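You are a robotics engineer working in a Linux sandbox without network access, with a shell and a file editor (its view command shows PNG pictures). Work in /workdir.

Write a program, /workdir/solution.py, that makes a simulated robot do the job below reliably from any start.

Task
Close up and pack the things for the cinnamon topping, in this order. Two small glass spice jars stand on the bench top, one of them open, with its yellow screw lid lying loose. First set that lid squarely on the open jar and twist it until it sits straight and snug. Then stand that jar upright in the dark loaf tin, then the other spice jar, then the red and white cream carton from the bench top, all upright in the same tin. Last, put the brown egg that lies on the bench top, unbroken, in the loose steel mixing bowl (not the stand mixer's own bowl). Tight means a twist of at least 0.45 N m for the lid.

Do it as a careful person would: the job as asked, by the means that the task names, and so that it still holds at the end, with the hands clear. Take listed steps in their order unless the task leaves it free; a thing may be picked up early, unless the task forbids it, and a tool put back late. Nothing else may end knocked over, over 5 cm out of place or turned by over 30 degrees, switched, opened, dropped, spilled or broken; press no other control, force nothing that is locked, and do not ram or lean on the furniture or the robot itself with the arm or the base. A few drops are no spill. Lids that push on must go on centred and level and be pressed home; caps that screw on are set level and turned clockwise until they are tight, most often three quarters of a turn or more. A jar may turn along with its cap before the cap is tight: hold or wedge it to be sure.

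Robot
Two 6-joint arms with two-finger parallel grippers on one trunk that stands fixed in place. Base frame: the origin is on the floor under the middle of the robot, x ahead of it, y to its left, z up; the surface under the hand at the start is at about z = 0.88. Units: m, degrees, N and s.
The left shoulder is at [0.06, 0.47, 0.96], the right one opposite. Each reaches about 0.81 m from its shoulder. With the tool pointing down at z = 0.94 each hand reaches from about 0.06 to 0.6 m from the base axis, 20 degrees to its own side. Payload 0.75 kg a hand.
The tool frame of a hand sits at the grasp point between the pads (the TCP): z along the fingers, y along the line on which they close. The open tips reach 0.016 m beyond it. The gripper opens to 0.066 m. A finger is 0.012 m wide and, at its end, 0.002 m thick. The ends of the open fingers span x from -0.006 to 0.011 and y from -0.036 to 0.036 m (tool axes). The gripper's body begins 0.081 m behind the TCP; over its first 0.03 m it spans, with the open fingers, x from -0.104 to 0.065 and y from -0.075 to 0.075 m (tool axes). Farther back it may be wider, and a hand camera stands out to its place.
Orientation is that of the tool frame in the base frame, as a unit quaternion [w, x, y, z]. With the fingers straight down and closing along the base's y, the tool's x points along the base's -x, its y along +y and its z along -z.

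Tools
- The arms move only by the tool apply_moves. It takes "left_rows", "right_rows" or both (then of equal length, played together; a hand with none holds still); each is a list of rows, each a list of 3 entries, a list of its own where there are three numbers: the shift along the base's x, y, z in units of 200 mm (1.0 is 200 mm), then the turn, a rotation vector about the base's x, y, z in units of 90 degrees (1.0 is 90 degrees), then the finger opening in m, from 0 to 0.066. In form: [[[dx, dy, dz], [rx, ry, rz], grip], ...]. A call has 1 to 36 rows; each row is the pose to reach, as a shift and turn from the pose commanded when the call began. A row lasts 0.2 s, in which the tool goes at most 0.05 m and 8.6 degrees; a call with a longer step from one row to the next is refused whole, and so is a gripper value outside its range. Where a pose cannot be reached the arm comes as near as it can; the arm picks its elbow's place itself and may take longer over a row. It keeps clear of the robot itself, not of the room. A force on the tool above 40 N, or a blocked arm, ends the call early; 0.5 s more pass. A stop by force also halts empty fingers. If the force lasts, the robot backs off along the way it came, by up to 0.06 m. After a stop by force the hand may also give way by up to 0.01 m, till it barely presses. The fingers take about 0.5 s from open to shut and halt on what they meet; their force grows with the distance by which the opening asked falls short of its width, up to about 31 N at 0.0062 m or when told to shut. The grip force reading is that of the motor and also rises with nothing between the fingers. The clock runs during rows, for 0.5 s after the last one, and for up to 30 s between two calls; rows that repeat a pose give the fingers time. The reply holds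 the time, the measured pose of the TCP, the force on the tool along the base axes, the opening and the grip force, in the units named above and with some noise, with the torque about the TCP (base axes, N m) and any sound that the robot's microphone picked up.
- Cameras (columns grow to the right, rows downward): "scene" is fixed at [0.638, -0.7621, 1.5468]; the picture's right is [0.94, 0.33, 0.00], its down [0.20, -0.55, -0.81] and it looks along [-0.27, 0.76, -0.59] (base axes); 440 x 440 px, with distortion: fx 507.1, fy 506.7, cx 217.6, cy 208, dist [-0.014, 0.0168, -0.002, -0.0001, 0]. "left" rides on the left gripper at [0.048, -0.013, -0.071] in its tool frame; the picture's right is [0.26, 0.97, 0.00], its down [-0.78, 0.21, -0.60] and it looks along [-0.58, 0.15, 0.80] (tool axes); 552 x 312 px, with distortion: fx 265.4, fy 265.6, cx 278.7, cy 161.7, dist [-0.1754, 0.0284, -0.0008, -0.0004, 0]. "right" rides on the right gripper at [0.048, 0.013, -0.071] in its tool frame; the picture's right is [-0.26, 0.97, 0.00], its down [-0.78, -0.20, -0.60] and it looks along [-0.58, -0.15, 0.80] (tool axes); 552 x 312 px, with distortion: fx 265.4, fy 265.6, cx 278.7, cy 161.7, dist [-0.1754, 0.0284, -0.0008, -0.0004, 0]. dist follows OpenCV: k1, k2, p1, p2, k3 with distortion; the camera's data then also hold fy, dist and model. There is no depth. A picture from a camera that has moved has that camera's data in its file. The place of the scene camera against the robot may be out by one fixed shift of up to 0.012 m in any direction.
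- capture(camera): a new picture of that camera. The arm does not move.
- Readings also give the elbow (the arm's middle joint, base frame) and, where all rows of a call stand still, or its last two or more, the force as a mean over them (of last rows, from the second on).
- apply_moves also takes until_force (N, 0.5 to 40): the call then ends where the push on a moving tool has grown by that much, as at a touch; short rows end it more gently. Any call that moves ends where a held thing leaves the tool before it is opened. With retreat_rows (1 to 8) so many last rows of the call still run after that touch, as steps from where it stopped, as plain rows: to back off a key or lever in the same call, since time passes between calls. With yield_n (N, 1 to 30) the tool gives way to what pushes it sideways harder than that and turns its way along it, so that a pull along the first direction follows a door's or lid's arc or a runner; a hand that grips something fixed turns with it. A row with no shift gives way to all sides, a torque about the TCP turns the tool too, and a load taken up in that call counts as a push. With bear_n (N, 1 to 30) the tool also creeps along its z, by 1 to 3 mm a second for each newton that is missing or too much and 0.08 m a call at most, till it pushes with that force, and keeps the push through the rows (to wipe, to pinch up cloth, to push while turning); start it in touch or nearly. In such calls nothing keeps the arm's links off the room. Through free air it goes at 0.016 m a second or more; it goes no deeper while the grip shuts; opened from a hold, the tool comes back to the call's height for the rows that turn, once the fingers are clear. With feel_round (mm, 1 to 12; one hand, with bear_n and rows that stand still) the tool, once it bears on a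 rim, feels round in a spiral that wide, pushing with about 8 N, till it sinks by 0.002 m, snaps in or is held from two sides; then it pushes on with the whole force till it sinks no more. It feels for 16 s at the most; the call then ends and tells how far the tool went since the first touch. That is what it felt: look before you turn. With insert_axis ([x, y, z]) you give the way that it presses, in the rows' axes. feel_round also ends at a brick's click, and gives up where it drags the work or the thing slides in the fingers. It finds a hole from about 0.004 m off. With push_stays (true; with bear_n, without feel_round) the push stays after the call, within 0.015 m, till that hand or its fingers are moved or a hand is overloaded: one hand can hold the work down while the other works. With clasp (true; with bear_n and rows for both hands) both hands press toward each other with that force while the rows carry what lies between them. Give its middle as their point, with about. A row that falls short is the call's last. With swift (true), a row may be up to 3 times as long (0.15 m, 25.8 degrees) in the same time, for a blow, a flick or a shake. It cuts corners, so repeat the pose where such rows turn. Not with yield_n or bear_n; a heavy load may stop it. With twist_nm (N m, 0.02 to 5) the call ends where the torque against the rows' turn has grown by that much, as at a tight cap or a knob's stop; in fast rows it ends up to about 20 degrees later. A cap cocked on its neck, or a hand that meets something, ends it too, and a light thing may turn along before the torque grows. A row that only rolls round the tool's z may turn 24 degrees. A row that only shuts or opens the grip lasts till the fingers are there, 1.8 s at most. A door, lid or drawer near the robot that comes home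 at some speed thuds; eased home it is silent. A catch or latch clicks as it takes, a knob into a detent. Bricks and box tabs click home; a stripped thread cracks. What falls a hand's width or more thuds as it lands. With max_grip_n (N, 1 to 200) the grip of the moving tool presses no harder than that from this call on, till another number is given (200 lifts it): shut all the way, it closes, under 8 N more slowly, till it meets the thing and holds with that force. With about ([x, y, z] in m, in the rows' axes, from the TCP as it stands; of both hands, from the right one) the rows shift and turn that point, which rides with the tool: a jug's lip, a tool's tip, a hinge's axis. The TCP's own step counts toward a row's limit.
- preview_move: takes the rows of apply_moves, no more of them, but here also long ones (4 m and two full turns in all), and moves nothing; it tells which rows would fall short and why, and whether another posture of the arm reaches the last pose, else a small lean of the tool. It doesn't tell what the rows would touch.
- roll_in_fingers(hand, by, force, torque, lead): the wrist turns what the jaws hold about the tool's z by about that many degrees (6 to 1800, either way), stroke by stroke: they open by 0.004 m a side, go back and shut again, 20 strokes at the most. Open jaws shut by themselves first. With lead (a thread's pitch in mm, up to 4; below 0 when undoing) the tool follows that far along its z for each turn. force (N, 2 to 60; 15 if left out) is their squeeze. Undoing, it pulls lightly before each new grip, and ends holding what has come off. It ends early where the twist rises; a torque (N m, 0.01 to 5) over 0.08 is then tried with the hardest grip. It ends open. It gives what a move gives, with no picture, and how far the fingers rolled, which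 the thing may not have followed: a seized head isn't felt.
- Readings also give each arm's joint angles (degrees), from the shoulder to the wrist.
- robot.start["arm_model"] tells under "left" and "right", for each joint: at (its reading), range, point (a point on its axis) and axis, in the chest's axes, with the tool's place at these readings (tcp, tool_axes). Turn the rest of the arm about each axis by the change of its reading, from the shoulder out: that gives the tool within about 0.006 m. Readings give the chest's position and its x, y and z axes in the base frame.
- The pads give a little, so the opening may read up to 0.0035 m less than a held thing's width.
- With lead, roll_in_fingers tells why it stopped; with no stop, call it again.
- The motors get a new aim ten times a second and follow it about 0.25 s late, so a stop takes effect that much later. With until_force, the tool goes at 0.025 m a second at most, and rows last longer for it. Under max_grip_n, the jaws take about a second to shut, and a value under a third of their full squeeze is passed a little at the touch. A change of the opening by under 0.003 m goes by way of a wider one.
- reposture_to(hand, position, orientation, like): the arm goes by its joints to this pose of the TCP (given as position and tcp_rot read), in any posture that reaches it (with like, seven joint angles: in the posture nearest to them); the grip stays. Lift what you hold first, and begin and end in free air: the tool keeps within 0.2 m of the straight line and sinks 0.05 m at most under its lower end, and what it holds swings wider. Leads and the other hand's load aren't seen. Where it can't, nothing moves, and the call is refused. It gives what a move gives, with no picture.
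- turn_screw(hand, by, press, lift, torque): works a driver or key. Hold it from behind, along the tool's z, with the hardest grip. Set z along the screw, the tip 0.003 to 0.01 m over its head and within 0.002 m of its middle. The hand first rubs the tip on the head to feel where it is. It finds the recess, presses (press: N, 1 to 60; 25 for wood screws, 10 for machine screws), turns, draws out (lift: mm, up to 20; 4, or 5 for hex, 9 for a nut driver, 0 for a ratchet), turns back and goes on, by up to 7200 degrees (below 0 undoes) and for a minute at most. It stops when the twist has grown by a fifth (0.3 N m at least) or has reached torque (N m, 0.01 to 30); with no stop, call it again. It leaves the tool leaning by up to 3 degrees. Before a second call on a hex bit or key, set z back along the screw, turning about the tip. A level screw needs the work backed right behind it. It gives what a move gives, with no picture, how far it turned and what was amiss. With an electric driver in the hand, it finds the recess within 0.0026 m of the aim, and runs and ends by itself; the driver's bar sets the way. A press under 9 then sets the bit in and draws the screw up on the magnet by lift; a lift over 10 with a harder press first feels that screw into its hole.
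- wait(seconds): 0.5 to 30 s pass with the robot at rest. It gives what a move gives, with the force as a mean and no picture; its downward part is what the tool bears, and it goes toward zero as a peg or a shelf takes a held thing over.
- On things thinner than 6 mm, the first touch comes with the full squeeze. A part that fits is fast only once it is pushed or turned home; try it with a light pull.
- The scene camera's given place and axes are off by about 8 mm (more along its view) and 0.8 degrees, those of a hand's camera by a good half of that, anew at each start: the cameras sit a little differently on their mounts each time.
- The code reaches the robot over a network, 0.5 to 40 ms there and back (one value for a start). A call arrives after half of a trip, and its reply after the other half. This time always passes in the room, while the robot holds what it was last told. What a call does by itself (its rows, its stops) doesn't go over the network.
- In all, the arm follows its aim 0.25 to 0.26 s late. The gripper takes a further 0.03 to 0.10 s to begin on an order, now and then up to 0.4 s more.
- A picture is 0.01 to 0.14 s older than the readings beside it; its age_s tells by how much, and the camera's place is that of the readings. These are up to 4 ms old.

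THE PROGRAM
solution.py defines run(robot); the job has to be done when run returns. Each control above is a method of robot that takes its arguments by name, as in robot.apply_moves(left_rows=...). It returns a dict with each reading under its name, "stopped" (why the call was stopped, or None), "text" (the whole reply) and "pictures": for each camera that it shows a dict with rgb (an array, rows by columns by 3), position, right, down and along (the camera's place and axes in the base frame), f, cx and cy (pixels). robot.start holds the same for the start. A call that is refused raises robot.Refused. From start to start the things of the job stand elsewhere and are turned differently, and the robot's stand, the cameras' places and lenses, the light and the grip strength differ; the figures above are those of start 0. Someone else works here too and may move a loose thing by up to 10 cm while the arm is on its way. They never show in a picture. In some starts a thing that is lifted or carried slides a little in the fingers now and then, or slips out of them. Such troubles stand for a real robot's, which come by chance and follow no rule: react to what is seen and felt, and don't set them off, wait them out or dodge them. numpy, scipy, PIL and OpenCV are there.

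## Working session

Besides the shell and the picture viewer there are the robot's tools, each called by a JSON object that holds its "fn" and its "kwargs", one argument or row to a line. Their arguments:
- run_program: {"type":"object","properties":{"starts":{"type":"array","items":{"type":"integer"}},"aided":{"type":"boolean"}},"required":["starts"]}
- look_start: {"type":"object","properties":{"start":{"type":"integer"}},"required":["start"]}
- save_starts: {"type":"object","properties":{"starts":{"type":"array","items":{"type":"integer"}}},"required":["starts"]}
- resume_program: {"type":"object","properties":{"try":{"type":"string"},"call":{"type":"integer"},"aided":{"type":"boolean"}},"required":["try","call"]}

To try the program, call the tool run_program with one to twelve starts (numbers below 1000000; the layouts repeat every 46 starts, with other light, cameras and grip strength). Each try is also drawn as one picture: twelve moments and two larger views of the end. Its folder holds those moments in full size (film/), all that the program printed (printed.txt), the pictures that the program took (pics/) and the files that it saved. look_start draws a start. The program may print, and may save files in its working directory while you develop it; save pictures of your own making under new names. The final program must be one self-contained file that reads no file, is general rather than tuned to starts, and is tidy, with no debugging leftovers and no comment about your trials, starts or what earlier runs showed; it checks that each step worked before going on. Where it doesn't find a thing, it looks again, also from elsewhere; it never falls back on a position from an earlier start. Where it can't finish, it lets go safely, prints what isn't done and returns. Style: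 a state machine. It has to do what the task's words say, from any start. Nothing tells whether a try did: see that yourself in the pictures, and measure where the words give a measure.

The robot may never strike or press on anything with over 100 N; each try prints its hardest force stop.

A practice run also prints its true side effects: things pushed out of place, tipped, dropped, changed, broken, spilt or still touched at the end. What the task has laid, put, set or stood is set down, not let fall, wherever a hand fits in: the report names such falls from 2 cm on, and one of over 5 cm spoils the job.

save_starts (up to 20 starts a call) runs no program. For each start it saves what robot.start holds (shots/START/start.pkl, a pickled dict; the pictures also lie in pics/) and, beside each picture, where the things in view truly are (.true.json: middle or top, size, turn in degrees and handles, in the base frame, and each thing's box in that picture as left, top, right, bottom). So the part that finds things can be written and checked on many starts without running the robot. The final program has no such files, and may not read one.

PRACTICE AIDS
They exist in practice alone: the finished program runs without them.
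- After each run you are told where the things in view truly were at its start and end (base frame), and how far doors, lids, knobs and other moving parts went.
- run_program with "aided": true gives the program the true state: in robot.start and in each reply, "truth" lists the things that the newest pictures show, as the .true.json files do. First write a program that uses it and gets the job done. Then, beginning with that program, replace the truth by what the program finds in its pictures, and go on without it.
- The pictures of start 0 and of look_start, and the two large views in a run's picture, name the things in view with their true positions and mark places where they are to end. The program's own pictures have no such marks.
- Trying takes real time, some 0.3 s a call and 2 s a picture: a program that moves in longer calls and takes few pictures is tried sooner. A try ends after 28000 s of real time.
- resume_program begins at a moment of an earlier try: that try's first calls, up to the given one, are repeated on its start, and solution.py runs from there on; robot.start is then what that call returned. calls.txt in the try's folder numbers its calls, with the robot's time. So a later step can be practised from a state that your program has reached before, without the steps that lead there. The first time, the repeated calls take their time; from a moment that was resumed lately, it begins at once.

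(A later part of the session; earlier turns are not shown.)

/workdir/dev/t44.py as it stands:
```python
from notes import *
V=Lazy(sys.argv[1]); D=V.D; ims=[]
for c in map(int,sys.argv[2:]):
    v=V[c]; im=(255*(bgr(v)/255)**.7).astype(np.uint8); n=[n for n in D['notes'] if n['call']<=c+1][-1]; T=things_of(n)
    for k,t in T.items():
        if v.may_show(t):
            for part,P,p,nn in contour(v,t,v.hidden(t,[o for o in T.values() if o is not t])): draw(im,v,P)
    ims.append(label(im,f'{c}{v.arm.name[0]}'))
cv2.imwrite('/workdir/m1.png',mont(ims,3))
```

```bash
cd /workdir; sed -n 1,260p src/p8_job.py
```

```text
# ---------------------------------------------------------------------------------------------
# The job as a state machine: each state returns the next one
# ---------------------------------------------------------------------------------------------

# A thing to move, a function that gives its goals and their costs (none for the egg), and what it goes in or on.
Errand = collections.namedtuple("Errand", "name goals destination")


class Job(Scout):
    """survey -> choose, which takes up the first open step, and to which every step comes back by review:

        choose -> [find_neck] -> pick -> carry -> set_down -> review     a jar, the lid or the carton
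        choose -> hold_jar -> tighten ... -> release_jar -> review       the lid is screwed tight
        choose -> pick -> carry_egg -> review                            the egg
        choose -> pick -> slide -> review                                the bowl, into reach and back
        choose -> seek -> choose                                         a thing is lost

    A state whose check fails leads to recover, and too many of those to give_up.
    """

    MOST_SETBACKS, MOST_ATTEMPTS = 30, 12
    AWKWARD = {"lid": 15, "egg": 50}  # the cost of a plan from which the thing is first moved to a better place
    # Torque readings, which hold about 0.08 N m of the wrist's own friction, and degrees of turn.
    SNUG, ENOUGH, TIGHT, FIRM = 0.4, 0.53, 0.58, 0.68
    LEAST_TURN, MOST_TURN = 100, 800

    def __init__(self, robot):
        super().__init__(robot)
        self.holder, self.turner = self.hands
        self.overview, self.surveyed, self.bowl_home = [], False, None
        self.turned, self.tight, self.egg_fell = None, False, False
        self.hand, self.errand, self.transfer = self.turner, None, None
        self.attempts = collections.Counter()

    def run(self):
        state = self.survey
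        while state:
            try:
                state = state()
            except Exception as trouble:  # a failed check, a refused call or a fault: none may leave the hands shut
                print(f"{type(trouble).__name__} in {state.__name__}: {trouble}")
                self.attempts["recovery"] += 1
                state = self.recover if self.attempts["recovery"] <= self.MOST_SETBACKS else self.give_up
        print("Not done: " + "; ".join(self.steps_left()) if self.steps_left() else "The job is done.")

    def is_in(self, name, vessel):
        return name in self.things and vessel in self.things and self.things[vessel].holds(self.things[name])

    def packed(self, name):
        return self.is_in(name, "tin") and self.things[name].upright()

    def bowl_at_home(self):
        return self.bowl_home is None or norm(self.things["bowl"].pose[:3, 3] - self.bowl_home) < 0.04

    def steps_left(self):
        steps = {"screw the lid on tight": self.tight,
                 **{f"stand the {name} in the tin": self.packed(name) for name in TIN_SLOTS},
                 "put the egg in the bowl unharmed": self.is_in("egg", "bowl") and not self.egg_fell,
                 "slide the bowl back to its place": self.bowl_at_home(),
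                 **{f"find the {name}": False for name in sorted(self.lost)}}
        return [step for step, done in steps.items() if not done]

    # ----- States: looking and deciding -----

    def survey(self):
        """Calibrate the arms, then find the bench and everything on it."""
        views = self.overview = self.overview + self.tour()
        if calibrate([hand.arm for hand in self.hands], views) < 150:
            raise Setback("too little is seen to calibrate the arms")
        self.things.clear()
        for name in SHAPES:
            self.find(name, views, nearby=False)
        missing = [name for name in SHAPES if name not in self.things]
        if missing:
            raise Setback("not seen: " + ", ".join(missing))
        self.room.bench = np.median([thing.foot() for thing in self.things.values()])
        self.things.update({name: self.room.resting(name) for name in self.things})
        self.room.edge, self.surveyed = Plan(views, self.room.bench).front_edge(), True
        return self.choose

    def review(self):
        """Stand back and see how things stand after a step."""
        views = [self.look(self.hand)]
        for hand in sorted(self.hands, key=lambda hand: -hand.pose()[2, 3]):
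            self.park(hand, self.things[self.errand.name].middle())
        views += [self.look(hand) for hand in self.hands]
        showing = self.in_view(self.errand.name, views)
        if showing:
            self.sight(self.errand.name, showing)
        self.track(views, self.errand.name)
        return self.choose

    def seek(self):
        """Look all over the bench for what is lost, checking first that nothing stands in a false place."""
        self.attempts.update("seek " + name for name in self.lost)
        views = self.tour()
        self.track(views)
        for name in sorted(self.lost):
            self.find(name, views, nearby=False)
        return self.choose

    def choose(self):
        """Take up the first step that is still open."""
        if any(self.attempts["seek " + name] < 2 for name in self.lost):
            return self.seek
        if not self.tight:
            return self.choose_capping()
        for name in TIN_SLOTS:
            if not self.packed(name):
                return self.begin(Errand(name, lambda: tin_goals(self.room, name), "tin"))
        if not self.is_in("egg", "bowl"):
            return self.choose_egg()
        if not self.bowl_at_home():
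            return self.begin(Errand("bowl", self.bowl_back_goals, None))
        return None

    def choose_capping(self):
        """From when the lid is seen on the neck, it and the jar count as one thing."""
        jar = self.things["open jar"]
        if self.turned is not None and "lid" in self.things and self.room.lid_on_jar():
            jar.shape = LIDDED_JAR
            del self.things["lid"]
        if not jar.upright() or capping_costs(self.room, self.holder, self.turner, jar.pose[None, :3, 3])[0] > 14:
            return self.begin(self.jar_to_edge())
        return self.begin(Errand("lid", self.neck_goals, "open jar")) if "lid" in self.things else self.hold_jar

    def choose_egg(self):
        """A bowl that is too far off, or in the egg's way, is slid nearer first and slid back afterward."""
        room, hand, bowl = self.room, self.turner, self.things["bowl"]
        in_reach = plan_egg_release(room, hand, 0.006 * UP, bowl)[2] < 8
        if (in_reach and np.isfinite(pick_costs(room, hand, "egg").min())) or self.attempts["bowl"] > 3:
            return self.begin(Errand("egg", None, "bowl"))
        near_goals = bowl_near_goals(room, hand)
        if near_goals[1].min() > 25 and not self.attempts["egg"]:
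            return self.begin(self.aside("egg"))
        if self.bowl_home is None:
            self.bowl_home = bowl.pose[:3, 3].copy()
        return self.begin(Errand("bowl", lambda: near_goals, None))

    def begin(self, errand):
        """Plan how to pick a thing so that it can be brought to its goal, or else a detour that makes it easier."""
        self.attempts[errand.name] += 1
        if self.attempts[errand.name] > self.MOST_ATTEMPTS or self.lost & {errand.name, errand.destination}:
            return self.give_up
        self.errand, self.transfer = errand, self.plan(errand)
        limit = self.AWKWARD.get(errand.name, np.inf) if self.attempts[errand.name] < 3 else np.inf
        if not self.transfer or self.transfer.cost > limit:
            for detour in [self.aside(errand.name)] + ([] if self.transfer else self.make_room(errand.name)):
                transfer = self.plan(detour)
                if transfer:
                    self.errand, self.transfer = detour, transfer
                    break
        if not self.transfer:
            raise Setback(f"there is no way to move the {errand.name}")
        self.hand, self.attempts["carry"] = self.transfer.hand, 0
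        return self.find_neck if self.errand.destination == "open jar" else self.pick

    def plan(self, errand):
        if errand.goals:
            return plan_transfer(self.room, self.hands, errand.name, *errand.goals())
        costs = pick_costs(self.room, self.turner, "egg")
        best = costs.argmin()
        return Transfer(costs[best], self.turner, GRIPS[EGG].poses[best]) if np.isfinite(costs[best]) else None

    def aside(self, name, step=None):
        """To put a thing on the bench a step away, as a rule toward the side from which it is best handled."""
        place, side = self.things[name].middle(), 0.2 if name in ("other jar", "carton") else -0.2
        place += [0.0, np.clip(side - place[1], -0.05, 0.05), 0.0] if step is None else step
        return Errand(name, lambda: bench_goals(self.room, self.hands, name, place), None)

    def make_room(self, name):
        """Errands that take loose things away from beside a thing, the nearest first."""
        offsets = {other: (thing.middle() - self.things[name].middle()) * [1, 1, 0]
                   for other, thing in self.things.items()
                   if not (other == name or other in self.lost or thing.shape.hollow or self.packed(other))}
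        return [self.jar_to_edge() if other == "open jar" and not self.tight else self.aside(other, 0.1 * unit(offset))
                for other, offset in sorted(offsets.items(), key=lambda item: norm(item[1])) if norm(offset) < 0.13]

    def jar_to_edge(self):
        return Errand("open jar", lambda: capping_goals(self.room, self.holder, self.turner), None)

    def neck_goals(self):
        return standing_goals(self.room, "lid", [self.room.seat()[:3, 3]], [0.0], skip=["open jar"])

    def bowl_back_goals(self):
        way_out = unit(self.things["bowl"].pose[:3, 3] - self.bowl_home)
        left_over = np.array([0.0, 0.01, 0.02, 0.03])
        return bowl_goals(self.room, self.bowl_home + left_over[:, None] * way_out, 100 * left_over)

    # ----- States: moving a thing -----

    def close_on(self, hand, name, tool, grip, stand_off):
        """Go in along the fingers to a grasp and shut them."""
        hand.settle(backed(tool, stand_off), 0.003)
        if not hand.approach(tool, tool[:3, 2], 0.0015):
            hand.move(backed(tool, stand_off))
            raise Setback(f"the fingers met something on the way to the {name}")
        hand.set_grip(0.0, max_grip_n=grip.force)
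        thing, tool = self.things[name], hand.pose()
        if not grip.fits(hand.width()):
            hand.set_grip(grip.before)
            hand.move(backed(tool, stand_off))
            raise Setback(f"the fingers missed the {name}")
        if not thing.shape.hollow:
            thing.pose = shifted(thing.pose, tool[:3, 1] * ((tool[:3, 3] - thing.middle()) @ tool[:3, 1]))
        hand.load, hand.grasp = name, np.linalg.inv(thing.pose) @ tool

    def find_neck(self):
        """Measure the jar from where its lid is to be put on, as the lid will hide the neck then."""
        hand, planned = self.hand, self.things["open jar"].middle()
        hand.grip = GRIPS[LID].before
        self.swing(hand, shifted(self.transfer.goal @ self.transfer.grasp, 0.025 * UP))
        as_planned = self.spot(hand, "open jar") and norm(self.things["open jar"].middle() - planned) < 0.012
        return self.pick if as_planned else self.choose

    def pick(self):
        """Look at the thing from close by, grip it and lift it."""
        hand, name, grasp = self.hand, self.errand.name, self.transfer.grasp
        grip, planned = GRIPS[self.things[name].shape], self.things[name].middle()
        hand.grip = grip.before
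        self.park(self.other(hand), self.things[self.errand.destination or name].middle())
        self.swing(hand, backed(self.things[name].pose @ grasp, grip.stand_off))
        if not self.spot(hand, name) or norm(self.things[name].middle() - planned) > 0.012:
            return self.choose
        self.close_on(hand, name, self.things[name].pose @ grasp, grip, grip.stand_off)
        if name == "bowl":
            return self.slide
        hand.load_view, hand.aloft = self.look(hand), True
        hand.move(self.transfer.way[0] if self.transfer.way else shifted(hand.pose(), 0.015 * UP), step=0.015)
        return self.carry if self.errand.goals else self.carry_egg

    def check_load(self):
        """Check that the thing is still well held, and that its destination is still in its place."""
        hand = self.hand
        if not GRIPS[self.things[hand.load].shape].fits(hand.width()):
            raise Setback(f"the {hand.load} has left the fingers")
        own, destination = self.look(hand), self.errand.destination
        if self.track_load(hand, own) > 0.015 and self.attempts[hand.load] < 5:
            self.put_down(hand)
            raise Setback(f"the {hand.load} has slid in the fingers")
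        over = destination and norm((self.things[destination].middle() - hand.pose()[:3, 3])[:2]) < 0.1
        jar = self.things["open jar"]
        self.track([own, self.look(self.other(hand))], destination if over else None)
        if destination in self.lost or (destination == "open jar" and self.things["open jar"] is not jar):
            raise Setback(f"the {destination} is not where it was")

    def carry(self):
        """Bring the held thing over its goal, which is planned anew from each look."""
        hand = self.hand
        for _ in range(5):
            self.check_load()
            self.transfer = plan_transfer(self.room, [hand], hand.load, *self.errand.goals(), hand.grasp)
            if not self.transfer:
                raise Setback(f"there is no way to bring the {hand.load} to its place")
            shift, rotation = difference(self.transfer.way[-1], hand.pose())
            if norm(shift) < 0.015 and norm(rotation) < 0.3:
                return self.set_down
            hand.move(*self.transfer.way, step=0.02)
```

```bash
cd /workdir; sed -n 261,520p src/p8_job.py
```

```text
        raise Setback(f"the {hand.load} does not stay over its place")

    def press(self, end):
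        """Go on down to about this pose with the held thing. Returns whether it is borne there."""
        hand = self.hand
        for depth in np.arange(0.003, 0.02, 0.005):
            level = hand.pose()[2, 3]
            hand.move(shifted(end, -depth * UP), step=0.006, free=False)
            if hand.pose()[2, 3] > max(level - 0.003, end[2, 3] - depth + 0.004):
                return True
        return False

    def lower(self, end):
        return self.hand.approach(shifted(end, 0.018 * UP), -UP, 0.002) and self.press(end)

    def seat_lid(self, end):
        """Lower the lid on the neck; where it lands on the rim, it is lifted and tried a little to the side."""
        hand = self.hand
        for aside in [0.0, *ring(0.0014, 0.0, 6)]:
            goal = shifted(end, aside)
            if not hand.approach(shifted(goal, 0.018 * UP), -UP, 0.001):
                return False
            hand.move(shifted(goal, 0.003 * UP), step=0.005, free=False)
            if hand.pose()[2, 3] < end[2, 3] + 0.008:
                return self.press(goal) and hand.pose()[2, 3] < end[2, 3] + 0.005
        return False

    def let_go(self, hand):
        """Take the load off the arm and open the fingers just clear of the thing."""
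        hand.relax()
        hand.aloft = False
        if hand.load:
            self.things[hand.load].pose, hand.load = hand.pose() @ np.linalg.inv(hand.grasp), None
        hand.set_grip(np.clip(hand.width() + 0.014, hand.grip, OPEN), max_grip_n=200.0)

    def withdraw(self, hand):
        """Take the open fingers off the thing: upward as far as the arm reaches, or back if they lie level."""
        tool = hand.pose()
        goals = [shifted(tool, 0.075 * UP), backed(shifted(tool, 0.045 * UP), 0.035), backed(tool, HOLD_BACK)]
        for goal in goals if tool[2, 2] < -0.3 else goals[::-1]:
            if hand.joint_path([goal]) is not None:
                hand.move(goal, step=0.015)
                break

    def set_down(self):
        """Lower the thing until it is borne, and only then let it go."""
        hand, name, above = self.hand, self.errand.name, self.transfer.way[-1]
        capping, end = self.errand.destination == "open jar", self.transfer.goal @ hand.grasp
        hand.settle(above, 0.003)
        if not (self.seat_lid(end) if capping else self.lower(end)):
            hand.move(above)
            raise Setback(f"the {name} does not come to rest in its place")
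        self.let_go(hand)
        self.things[name].pose = self.transfer.goal
        if capping:
            self.turned = 0.0
        self.withdraw(hand)
        return self.review

    def slide(self):
        """Slide the bowl along the bench by its rim."""
        hand = self.hand
        end = at_level(self.transfer.goal @ hand.grasp, hand.pose()[2, 3])
        hand.move(end, step=0.008)
        self.room.shift("bowl", difference(self.transfer.goal, self.things["bowl"].pose)[0])
        self.let_go(hand)
        self.things["bowl"].pose = self.transfer.goal
        hand.move(backed(hand.pose(), 0.05), step=0.015)
        return self.review

    def carry_egg(self):
        """Bring the egg over the bowl, look again, and put it on the bottom."""
        hand = self.hand
        for _ in range(2):
            self.check_load()
            egg_in_tool = apply(np.linalg.inv(hand.grasp), EGG.middle)
            end, drop, cost = plan_egg_release(self.room, hand, egg_in_tool, self.things["bowl"])
            if np.isinf(cost):
                raise Setback("the bowl is out of reach")
            self.swing(hand, hand.arm.forward(hand.arm.postures(end)[0] + 0.2 * RISE))
        above, level = hand.pose()[2, 3], end[2, 3]
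        hand.dip(level + 0.015)
        if hand.pose()[2, 3] > level + 0.028:
            hand.dip(above)
            raise Setback("the hand met the bowl")
        hand.dip(level - 0.004 - drop, free=False)
        self.let_go(hand)
        self.things["egg"].pose = make_pose(self.things["bowl"].pose[:3, 3] + FLOOR * UP)
        hand.dip(above)
        return self.review

    # ----- States: screwing the lid on -----

    def hold_jar(self):
        """Grip the jar from the side, so that it cannot turn with its lid."""
        hand = self.hand = self.holder
        self.errand = Errand("open jar", None, None)
        self.attempts["hold"] += 1
        if self.attempts["hold"] > 6:
            return self.give_up
        hand.grip, jar = OPEN, self.things["open jar"].pose
        tool = hold_options(self.room, hand, jar[None, :3, 3])[0][0]
        self.swing(hand, backed(tool, HOLD_BACK))
        if not self.spot(hand, "open jar"):
            return self.choose
        tool = shifted(tool, difference(self.things["open jar"].pose, jar)[0])
        self.close_on(hand, "open jar", tool, JAR_GRIP, HOLD_BACK)
        hand.relax()
        return self.tighten

    def torque(self):
        return self.readings[self.turner.name + "_wrist_torque"][2]

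    def spin(self, degrees, step, **options):
        """Turn the last joint of the turning hand; clockwise from above is positive."""
        hand, angles = self.turner, np.linspace(0.0, np.radians(degrees), int(abs(degrees) / step) + 1)[1:]
        return hand.play([hand.aim + [0.0, 0.0, 0.0, 0.0, 0.0, angle] for angle in angles], **options)

    def twist(self):
        """Turn the gripped lid as far as the wrist goes. Returns whether it came to sit snug."""
        while self.turner.read_angles()[5] < np.radians(110):
            before = self.turner.read_angles()[5]
            stopped = self.spin(45, 3, twist_nm=self.SNUG)
            self.turned += np.degrees(self.turner.read_angles()[5] - before)
            if "torque" in (stopped or "") or self.torque() > self.SNUG:
                return True
            if stopped:
                raise Setback(f"the twist was stopped: {stopped}")
        return False

    def firm_up(self):
        """Turn on in small steps until the lid is firm or the jar turns along. Returns the highest torque."""
        peak = 0.0
        for _ in range(10):
            self.spin(2.5, 2.5)
            peak = max(peak, self.torque())
            if peak > self.FIRM:
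                break
        return peak

    def grip_lid(self):
        """Grip the lid from above, with the wrist wound back, and press it lightly on the neck."""
        hand, grip = self.turner, GRIPS[LID]
        hand.grip = grip.before
        axes = np.array([tool_axes(heading, 0) for heading in AROUND])
        tools = make_pose(self.room.seat()[:3, 3] + LID_HOLD * UP, axes)
        first = np.abs(hand.arm.postures(tools)[0][:, 5] + np.radians(145)).argmin()
        self.swing(hand, backed(tools[first], 0.04))
        if not self.sight("open jar", [self.look(hand)]):
            raise Setback("the lid is not seen on the jar")
        self.close_on(hand, "open jar", make_pose(self.room.seat()[:3, 3] + LID_HOLD * UP, axes[first]), grip, 0.04)
        hand.move(shifted(hand.pose(), -0.008 * UP), free=False)

    def tighten(self):
        """One stroke on the lid. A lid that binds at once is cocked; one that never binds is off the thread."""
        self.grip_lid()
        snug = self.twist()
        if snug and self.turned < self.LEAST_TURN:
            self.spin(-self.turned, 3)
        elif snug:
            self.attempts["firm up"] += 1
            self.tight = self.firm_up() > (self.TIGHT if self.attempts["firm up"] < 3 else self.ENOUGH)
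        jar, self.turner.load = self.things["open jar"], None
        jar.pose[:2, 3], jar.shape = self.turner.pose()[:2, 3], JAR if self.tight else LIDDED_JAR
        self.holder.grasp = np.linalg.inv(jar.pose) @ self.holder.pose()
        self.let_go(self.turner)
        self.withdraw(self.turner)
        if self.tight:
            return self.release_jar
        if self.attempts["firm up"] > 4:
            return self.give_up
        if self.turned < self.LEAST_TURN or (self.turned > self.MOST_TURN and not snug):
            self.turned = None
            raise Setback("the lid does not run on its thread")
        return self.tighten

    def release_jar(self):
        """Leave the jar standing well on the bench."""
        hand, jar = self.holder, self.things["open jar"]
        self.park(self.turner)
        inward = np.array([self.room.edge + 0.036 - jar.pose[0, 3], 0.0, 0.0])
        free = self.room.gaps(shifted(jar.pose, inward), JAR.skin, ["open jar"], False).min() > 0.01
        if inward[0] > 0.005 and free and hand.joint_path([shifted(hand.pose(), inward)]) is not None:
            hand.move(shifted(hand.pose(), inward), step=0.005)
        hand.grip = OPEN
        self.let_go(hand)
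        self.withdraw(hand)
        return self.review

    # ----- States: after a setback -----

    def carrying(self, hand):
        return hand.aloft and GRIPS[self.things[hand.load].shape].fits(hand.width())

    def put_down(self, hand):
        """Lower what the hand carries until something bears it."""
        while self.carrying(hand):
            level = hand.pose()[2, 3]
            hand.move(shifted(hand.pose(), -0.015 * UP), step=0.006, free=False)
            hand.aloft = hand.pose()[2, 3] < level - 0.004

    def get_clear(self, hand):
        """Open a hand that bears nothing and take it away from the things."""
        name = hand.load
        if not hand.grip:
            self.let_go(hand)
        if name:
            self.things[name] = self.room.resting(name)
        if hand.pose()[2, 3] < self.room.bench + 0.2:
            self.withdraw(hand)

    def recover(self):
        """Go on with a thing that is still held, or put it aside; else get clear and look again."""
        if not self.surveyed:
            return self.survey if self.tours < 3 else self.give_up
        if self.carrying(self.hand):
            self.attempts["carry"] += 1
            if self.attempts["carry"] > 2 or self.hand.load == "lid" or self.errand.destination in self.lost:
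                self.errand = self.aside(self.hand.load)
            if self.attempts["carry"] < 6:
                return self.carry if self.errand.goals else self.carry_egg
            self.put_down(self.hand)
        self.egg_fell |= self.hand.load == "egg" and self.hand.aloft and self.hand.pose()[2, 3] > self.room.bench + 0.08
        for hand in (self.turner, self.holder):
            self.get_clear(hand)
        if self.things["open jar"].shape is LIDDED_JAR:
            self.things["open jar"].shape, self.things["lid"] = OPEN_JAR, Thing(LID, self.room.seat())
        return self.review

    def give_up(self):
        """Put down what is held and take the hands away."""
        for hand in (self.turner, self.holder):
            for step in (self.put_down, self.get_clear, self.park):
                    step(hand)


def run(robot):
    Job(robot).run()
```

```bash
cd /workdir; grep -n -i -E "search|seek|lost|Setback|stays" runs/036_start23010/out.txt | head -40; cat dev/ctx.sh; cat dev/spy.py | head -120
```

```text
121:[144 290s]    stays tin False [144] 0.46 mark 0.0
122:[144 290s]    SEARCH tin
128:[148 300s]    stays tin False [148] 0.50 mark 0.0
130:[148 300s] !! Setback in carry: the tin is not where it was
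154:[166 324s] == seek open jar real 685s
188:[203 398s]    stays tin False [202, 203] 0.52 mark 0.0
189:[203 398s]    SEARCH tin
193:[207 407s]    stays tin True [205, 207] 0.64 mark 0.0
#!/bin/bash
# ctx.sh RUN PATTERN BEFORE AFTER [nth]: compact log lines round the nth match
f=$(ls -d /workdir/runs/$1* | head -1)/out.txt; n=$(grep -n "$2" $f | sed -n "${5:-1}p" | cut -d: -f1)
sed -n "$((n>$3?n-$3:1)),$((n+$4))p" $f | sed -E 's/^\[([0-9]+) [0-9]+s\] +/\1 /; s/ real [0-9]+s//; s/  +/ /g; s/\[ /[/g; s/ \]/]/g; s/\. / /g; s/\.\]/]/g; s/ \(the readings.*//; s/; the commanded.*//' | cut -c1-150


# ======== development spy (not part of the final program) ========
import time as _time
_NAMES={id(v):k for k,v in list(globals().items()) if isinstance(v,Shape)}
def _snap(job): return {n:(_NAMES[id(t.shape)],t.pose.copy(),float(t.score)) for n,t in job.things.items()}
def _fmt(t): return f"{t.pose[:3,3].round(4)} tilt{np.degrees(np.arccos(np.clip(t.pose[2,2],-1,1))):.0f} s{t.score:.2f}"
_last=[None]; _fit=fit
def fit(*a,**k):
    _last[0]=_fit(*a,**k); return _last[0]
_look=Hand.look
def _lk(self):
    v=_look(self); v.call=len(REC.calls); _truth(); return v
Hand.look=_lk
_TR={}
def _truth():
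    for t in REC.truth or []:
        if 'centre' not in t or t['name'] not in ('lid','spice jar','single cream carton','egg','loaf tin','steel mixing bowl'): continue
        c=np.array(t['centre']+[t.get('tilt',0)/1000]); L=_TR.setdefault(t['name']+str(t['size'][0]),[])
        if not L or min(norm(c-o) for o in L)>.0025:
            if len(REC.calls)>50: log('      truth',t['name'],t['centre'],t.get('yaw'),t.get('tilt'))
            L.append(c)
def _wrap(cls,n,after=None,before=None):
    f=getattr(cls,n)
    def g(self,*a,**k):
        b=before(self,*a,**k) if before else None
        r=f(self,*a,**k)
        if after: after(self,r,b,*a,**k)
        return r
    g.__name__=n; setattr(cls,n,g)
def _note(job,kind,name,views,thing):
    REC.notes.append(dict(kind=kind,name=name,call=len(REC.calls),views=[v.call for v in views],shape=_NAMES[id(thing.shape)],pose=thing.pose.copy(),score=float(thing.score),things=_snap(job),bench=job.room.bench,edge=job.room.edge,errors={h.name:h.arm.errors for h in job.hands}))
def _state(n):
    def b(self):
        log('==',n,self.errand.name if self.errand else '',f'real {_time.time()-_T0:.0f}s')
        if n=='pick':
            t=self.transfer; a=self.things[self.errand.name].pose@t.grasp
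            log('   plan',t.hand.name,f'cost {t.cost:.1f} lean {np.degrees(np.arccos(np.clip(-a[2,2],-1,1))):.0f} h {t.grasp[2,3]:.3f} q',np.degrees(t.hand.arm.postures(a)[0]).round(0),'goal',None if t.goal is None else t.goal[:3,3])
        if n=='choose': REC.saves[len(REC.calls)]=_save(self)
        if n=='choose' and 'survey' not in _TR:
            _TR['survey']=[]; log('   bench',self.room.bench,'edge',self.room.edge)
    _wrap(Job,n,before=b)
_T0=_time.time()
for _n in [n for n,f in vars(Job).items() if n in 'survey seek review choose pick carry set_down slide carry_egg hold_jar tighten release_jar recover give_up find_neck'.split()+globals().get('_MORE',[])]: _state(_n)
def _sight(self,r,b,name,views,*a,**k):
    s=_TR['sight'][0]; log('   sight',name,[v.call for v in views][-6:],'d',((s.pose-b)[:3,3]*1000).round(1),_fmt(s),'' if r else 'NOT SEEN'); _note(self,'sight',name,views,s)
_wrap(Scout,'sight',_sight,lambda self,name,*a,**k:self.things[name].pose.copy())
def _find(self,r,b,name,views,*a,**k):
    log('   find',name,len(views),_fmt(self.things[name]) if r else 'NOT FOUND')
    if r: _note(self,'find',name,views,self.things[name])
_wrap(Scout,'find',_find)
def _refit(self,r,b,name,views,shift=0.012):
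    if shift==0.007: _TR['stay']=[r]
    if shift==0.012: _TR['stay']=[]; _TR['sight']=[r]
    if shift==0.03 and _TR['stay']:
        s=_TR['stay'][0]; _note(self,'track',name,views,s)
        if name==self.errand.name or name==self.errand.destination or s.score<.45 or r.score>s.score+.08: log('   track',name,[v.call for v in views],'d',((s.pose-self.things[name].pose)[:3,3]*1000).round(0),f'{s.score:.2f} wide',((r.pose-self.things[name].pose)[:3,3]*1000).round(0),f'{r.score:.2f}')
_wrap(Scout,'refit',_refit)
_wrap(Scout,'search',before=lambda self,name,*a:log('   SEARCH',name,*a))
_wrap(Scout,'stays',lambda self,r,b,name,views,**k:(not r or k) and log('   stays',name,r,[v.call for v in views],f"{_TR['stay'][0].score:.2f}" if _TR.get('stay') else '','mark',round(float(self.marked(name,views)),2)))
def _load(self,r,b,hand,view):
    views=[view]
    d=np.linalg.inv(hand.grasp); o=np.linalg.inv(b); t=self.things[hand.load]
    log('   load',hand.load,[v.call for v in views],'w',hand.width(),'slid(tool)',((apply(d,t.shape.middle)-apply(o,t.shape.middle))*1000).round(1),np.degrees(difference(d,o)[1]).round(1),_fmt(t),'print',_TR.pop('print',['-'])[0],f'sank {r*1000:.0f}'); _note(self,'load',hand.load,views,t)
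_sbp=slide_by_print
def slide_by_print(*a):
    r=_sbp(*a); _TR['print']=[None if r is None else round(r*1000)]; return r
_wrap(Scout,'track_load',_load,lambda self,hand,view:hand.grasp)
def _run_(self,r,b,path,**k):
    d=difference(self.pose(),self.arm.forward(path[-1])); rd=self.readings; n=self.name
    if len(REC.calls)>50: log('     ',n[0],self.pose()[:3,3].round(4),'err',(d[0]*1000).round(1),f'{np.degrees(norm(d[1])):.1f}','F',np.array(rd[n+'_wrist_force']).round(0),'w',self.width(),'' if k.get('free',True) else 'press',r or '')
_wrap(Hand,'follow',_run_)
_wrap(Hand,'set_grip',lambda self,r,b,o,**k:log('      grip',self.name[0],o,'w',self.width(),self.readings[self.name+'_grasp_force'],self.pose()[:3,3].round(4),r or ''))
_wrap(Job,'spin',lambda self,r,b,*a,**k:log('      spin',a,'q5',np.degrees(self.turner.read_angles()[5]).round(1),self.turner.pose()[:3,3].round(4),'Tz',self.torque(),self.readings['left_wrist_torque'][2],'w',self.turner.width(),(r or '')[:40]))
_print=print
def print(*a): log('!!',*a); _print(*a)

def _save(job):
    simple={k:v for k,v in vars(job).items() if isinstance(v,(bool,int,float,type(None),np.ndarray,collections.Counter,set)) and k!='hand'}
    return _pickle.dumps(dict(simple=simple,things=_snap(job),room={k:v for k,v in vars(job.room).items() if k!='things'},readings={k:v for k,v in job.readings.items() if k.startswith(('left','right'))},
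        hands=[dict(aim=h.aim,grip=h.grip,load=h.load,grasp=h.grasp) for h in job.hands],arms=[dict(vars(h.arm)) for h in job.hands]))
_RESUME=None
_init=Job.__init__
def _init2(self,robot):
    if _RESUME:
        import base64,zlib
        S,start=_pickle.loads(zlib.decompress(base64.b64decode(_RESUME))); S=_pickle.loads(S); robot.start=start; robot.calls+=[('skip',{},{},[])]*_CALL
    _init(self,robot)
    if _RESUME:
        vars(self).update(S['simple']); vars(self.room).update(S['room']); self.readings.update(S['readings'])
        self.things.update({k:Thing(globals()[s],p,sc) for k,(s,p,sc) in S['things'].items()})
        for h,a,b in zip(self.hands,S['hands'],S['arms']): vars(h).update(a); vars(h.arm).update(b)
        self.survey=self.choose
Job.__init__=_init2
def _tight(self,r,b): log('   turned',self.turned,'tight',self.tight)
_wrap(Job,'tighten',_tight)
```

```bash
cd /workdir; dev/ctx.sh 036_start23010 "SEARCH tin" 25 80; grep -n "find tin" runs/036_start23010/out.txt; python3 dev/t44.py 036_start23010 144 145 146 147 148 2>&1 | tail -3
```

```text
125 truth spice jar [0.393, -0.155, 0.93] -146.0 0
125 truth lid [0.393, -0.155, 0.975] 4.0 0
126 r [0.2696 -0.3797 1.17] err [-0.4 0.2 0] 0.2 F [-6 -3 -9] w 0.052 
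128 l [0.2673 0.3815 1.173] err [-2.7 1.5 3] 0.4 F [10 -1 6] w 0.066 
130 sight open jar [125, 129, 130] d [-1.3 -0.6 -2.7] [0.4005 -0.1583 0.8807] tilt0 s0.52 
130 track open jar [125, 129, 130] d [0 -0 1] 0.53 wide [-2 0 4] 0.49
130 == choose open jar
130 == pick open jar
130 plan left cost 14.7 lean 60 h 0.068 q [67 47 57 -48 26 56] goal [0.5457 0.0817 0.8871]
131 r [0.2698 -0.3794 1.1698] err [-0.1 0.6 -0.3] 0.5 F [8 0 10] w 0.052 
132 l [0.3528 -0.1112 0.9867] err [-1.5 1.3 0.6] 0.3 F [0 -3 5] w 0.0629 
133 sight open jar [133] d [1 -0.4 2.5] [0.4015 -0.1587 0.8833] tilt0 s0.54 
134 l [0.3552 -0.1137 0.9889] err [-0.1 -0.8 0.2] 0.4 F [-6 17 0] w 0.0629 
135 l [0.3955 -0.154 0.9581] err [1.6 -2.4 0.8] 0.2 F [-8 22 2] w 0.0629 
136 l [0.4004 -0.1599 0.9521] err [-0.8 -1 0.8] 0.2 F [-8 21 1] w 0.0629 
137 l [0.4024 -0.1582 0.9505] err [1.2 0.7 -0.7] 0.1 F [6 -20 -4] w 0.0629 
138 l [0.4027 -0.1583 0.9514] err [1.4 0.6 0.1] 0.3 F [2 -2 -6] w 0.0629 
139 l [0.4003 -0.1593 0.9523] err [-1 -0.4 1] 0.4 F [-2 7 -4] w 0.0629 
140 grip l 0.0 w 0.0411 33.1 [0.3998 -0.1601 0.9532] 
142 l [0.3995 -0.1575 1.0354] err [-0.7 1.1 -5.7] 0.9 F [-1 -0 -10] w 0.0411 
142 == carry open jar
143 truth spice jar [0.393, -0.152, 1.013] -146.0 1
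143 truth lid [0.394, -0.152, 1.058] 3.0 1
143 load open jar [143] w 0.0411 slid(tool) [-0 0 0] [0 0 0] [0.3994 -0.1565 0.9655] tilt1 s0.00 print 0 sank 0
144 stays tin False [144] 0.46 mark 0.0
144 SEARCH tin
145 r [0.3088 -0.1581 1.1757] err [0.2 0.4 0.4] 0.6 F [-5 -9 -8] w 0.052 
146 truth spice jar [0.394, -0.152, 1.017] -146.0 0
146 truth lid [0.394, -0.152, 1.061] 4.0 0
147 r [0.2711 -0.381 1.1694] err [1.1 -1.1 -0.6] 0.5 F [10 2 8] w 0.052 
148 truth lid [0.394, -0.151, 1.064] 4.0 0
148 stays tin False [148] 0.50 mark 0.0
148 find tin 2 NOT FOUND
148 !! Setback in carry: the tin is not where it was
148 == recover open jar
148 == carry open jar
149 load open jar [149] w 0.0411 slid(tool) [-0 0 0] [0 -0 0] [0.4002 -0.1568 0.9715] tilt1 s0.00 print 0 sank 0
151 l [0.4105 -0.1205 1.0364] err [0.6 -0.6 -5] 0.6 F [11 -27 0] w 0.0411 
152 truth spice jar [0.404, -0.115, 1.014] -145.0 0
152 truth lid [0.405, -0.115, 1.059] 4.0 0
152 load open jar [152] w 0.0411 slid(tool) [0 0 0] [-0 0 -0] [0.4103 -0.1201 0.9665] tilt0 s0.00 print 0 sank 0
153 == set_down open jar
154 l [0.4102 -0.1179 0.9847] err [0.4 1.9 1.6] 0.4 F [0 -2 3] w 0.0411 
155 l [0.4108 -0.1193 0.9732] err [0.9 0.5 2.1] 0.2 F [-1 2 4] w 0.0411 
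156 l [0.4099 -0.1202 0.9723] err [0 -0.4 1.2] 0.2 F [-0 2 4] w 0.0411 
157 l [0.409 -0.1209 0.9529] err [-0.9 -1.1 2.9] 0.5 F [0 -1 6] w 0.0411 press 
158 l [0.409 -0.1217 0.9533] err [-0.8 -1.8 8.3] 1.1 F [1 -3 7] w 0.0411 press 
160 grip l 0.055099999999999996 w 0.0551 0.0 [0.4086 -0.1226 0.9545] 
161 l [0.4074 -0.124 1.0325] err [-1.2 -1.4 3.1] 0.8 F [1 -1 -8] w 0.0551 
161 == review open jar
162 truth spice jar [0.403, -0.121, 0.93] -146.0 0
162 truth lid [0.403, -0.121, 0.975] 4.0 0
163 r [0.2688 -0.379 1.1709] err [-1.2 0.9 0.8] 0.3 F [-8 -0 -11] w 0.052 
164 l [0.269 0.3814 1.1698] err [-0.9 1.4 -0.2] 0.4 F [10 -2 7] w 0.0551 
166 sight open jar [166] d [0.2 -2.1 -2.3] [0.4102 -0.1221 0.8809] tilt0 s0.60 
166 track open jar [166] d [-1 -4 2] 0.66 wide [-1 -0 1] 0.61
166 == choose open jar
166 == seek open jar
167 l [0.2193 0.4877 1.2003] err [-0.7 -2.3 0.3] 0.5 F [3 3 -7] w 0.0551 
169 l [0.2816 0.3503 1.1899] err [1.6 0.3 -0.1] 0.1 F [-4 6 -9] w 0.0551 
171 l [0.2285 0.2792 1.1607] err [-1.5 -0.8 0.7] 0.3 F [6 -6 9] w 0.0551 
173 l [0.3613 0.292 1.3092] err [1.3 2 -0.8] 0.3 F [-12 3 -20] w 0.0551 
175 l [0.2887 0.1605 1.2229] err [-1.3 0.5 2.9] 0.6 F [6 -12 12] w 0.0551 
177 l [0.221 0.0493 1.2577] err [1 -0.7 -2.3] 0.3 F [-2 18 -19] w 0.0551 
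179 l [0.229 0.0484 1.193] err [-1 -1.6 3] 0.8 F [-0 -2 5] w 0.0551 
181 l [0.2023 0.0005 1.1157] err [2.2 0.5 -4.3] 0.9 F [2 -6 8] w 0.0551 
183 l [0.2687 0.38 1.1713] err [-1.3 -0 1.3] 0.6 F [8 -1 10] w 0.0551 
184 r [0.1982 -0.2605 1.2692] err [-1.8 -0.4 -0.8] 0.2 F [-1 -8 -14] w 0.052 
186 r [0.2418 -0.0697 1.1812] err [1.7 0.4 1.2] 0.1 F [-7 -20 -17] w 0.052 
188 r [0.3103 -0.2094 1.1495] err [0.3 0.6 -0.5] 0.4 F [9 11 10] w 0.052 
190 r [0.2714 -0.3815 1.169] err [1.5 -1.5 -1.1] 0.4 F [8 1 9] w 0.052 
190 track open jar [170, 176, 178, 180, 182, 185, 187, 189] d [-1 -3 1] 0.77 wide [-1 -3 1] 0.70
190 find tin 11 [0.4744 0.0829 0.8849] tilt0 s0.67
190 == choose open jar
190 == pick open jar
190 plan left cost 11.8 lean 45 h 0.048 q [63 46 54 -21 38 30] goal [0.5464 0.0811 0.8889]
191 l [0.3738 -0.0829 0.9816] err [1 1.7 -0.2] 0.4 F [-0 -2 6] w 0.0632 
192 sight open jar [192] d [2.3 -5.1 1.2] [0.4125 -0.1272 0.882] tilt0 s0.56 
193 l [0.3758 -0.0903 0.9838] err [0.8 -0.6 0.8] 0.2 F [-5 15 -1] w 0.0632 
194 l [0.4046 -0.1218 0.9375] err [-2 -0.6 -1] 0.5 F [-11 22 -1] w 0.0632 
195 l [0.413 -0.1272 0.9304] err [0.4 0 0.4] 0.4 F [-12 22 1] w 0.0632 
196 grip l 0.0 w 0.0411 32.9 [0.4135 -0.1278 0.9306] 
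198 l [0.4095 -0.1232 1.0149] err [-0.7 -1 -8] 0.8 F [-7 17 -5] w 0.0411 
198 == carry open jar
199 truth spice jar [0.401, -0.115, 1.014] -145.0 1
199 truth lid [0.402, -0.116, 1.059] 4.0 1
199 load open jar [199] w 0.0411 slid(tool) [-1.4 0.9 -1.8] [-0 0 0] [0.4085 -0.1207 0.9686] tilt1 s0.40 print 0 sank -2
201 l [0.5481 0.08 1.0212] err [0.3 -0.1 6.4] 0.8 F [-16 19 -6] w 0.0411 
202 truth spice jar [0.539, 0.087, 1.019] -102.0 1
202 truth lid [0.538, 0.087, 1.063] 48.0 1
202 load open jar [202] w 0.0411 slid(tool) [-0.2 0.3 -0.2] [0 0.5 0] [0.5467 0.0809 0.9752] tilt1 s0.42 print 0 sank -0
203 stays tin False [202, 203] 0.52 mark 0.0
203 SEARCH tin
204 r [0.306 -0.1589 1.1763] err [-2.9 0.1 1] 0.2 F [-8 -10 -8] w 0.052 
206 r [0.2715 -0.38 1.1692] err [1.5 -0 -0.8] 0.3 F [8 3 8] w 0.052 
207 track tin [205, 207] d [2 4 -3] 0.64 wide [2 3 -2] 0.59
207 stays tin True [205, 207] 0.64 mark 0.0
207 sight tin [205, 207] d [2.4 4.2 -3.9] [0.4768 0.0871 0.881] tilt0 s0.62 
207 == set_down open jar
208 l [0.5496 0.0835 1.0182] err [-0.6 -0.2 -3] 0.7 F [17 -22 1] w 0.0411 
209 l [0.5506 0.0832 1.021] err [0.4 -0.5 -0.2] 0.4 F [17 -22 1] w 0.0411 
210 l [0.5501 0.0856 0.964] err [-0.1 1.9 3.1] 0.5 F [2 -3 6] w 0.0411 
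211 l [0.5508 0.0843 0.9492] err [0.6 0.6 0.2] 0.3 F [2 -1 5] w 0.0411 
212 l [0.5518 0.0822 0.9367] err [1.6 -1.5 8.7] 0.9 F [2 -2 10] w 0.0411 press 
213 l [0.5529 0.0814 0.9363] err [2.7 -2.4 13.4] 2.0 F [8 -11 13] w 0.0411 press 
215 grip l 0.055099999999999996 w 0.0551 0.1 [0.5532 0.0802 0.9362] 
2:[47 100s]    find tin 22 [0.4737 0.0836 0.8838] tilt0 s0.68
129:[148 300s]    find tin 2 NOT FOUND
169:[190 378s]    find tin 11 [0.4744 0.0829 0.8849] tilt0 s0.67
    n,kw,r,st=s.D['calls'][c-1]; h=kw['camera']; p=dict(r['pictures'][h]); p['rgb']=cv2.imdecode(p['rgb'],1); rd=s.R[c-1]
                                   ~~^^^^^^^^^^
KeyError: 'camera'
```

```bash
cd /workdir; python3 dev/t44.py 036_start23010 144 146 148 203 2>&1 | tail -3
```

```text
(no output)
```

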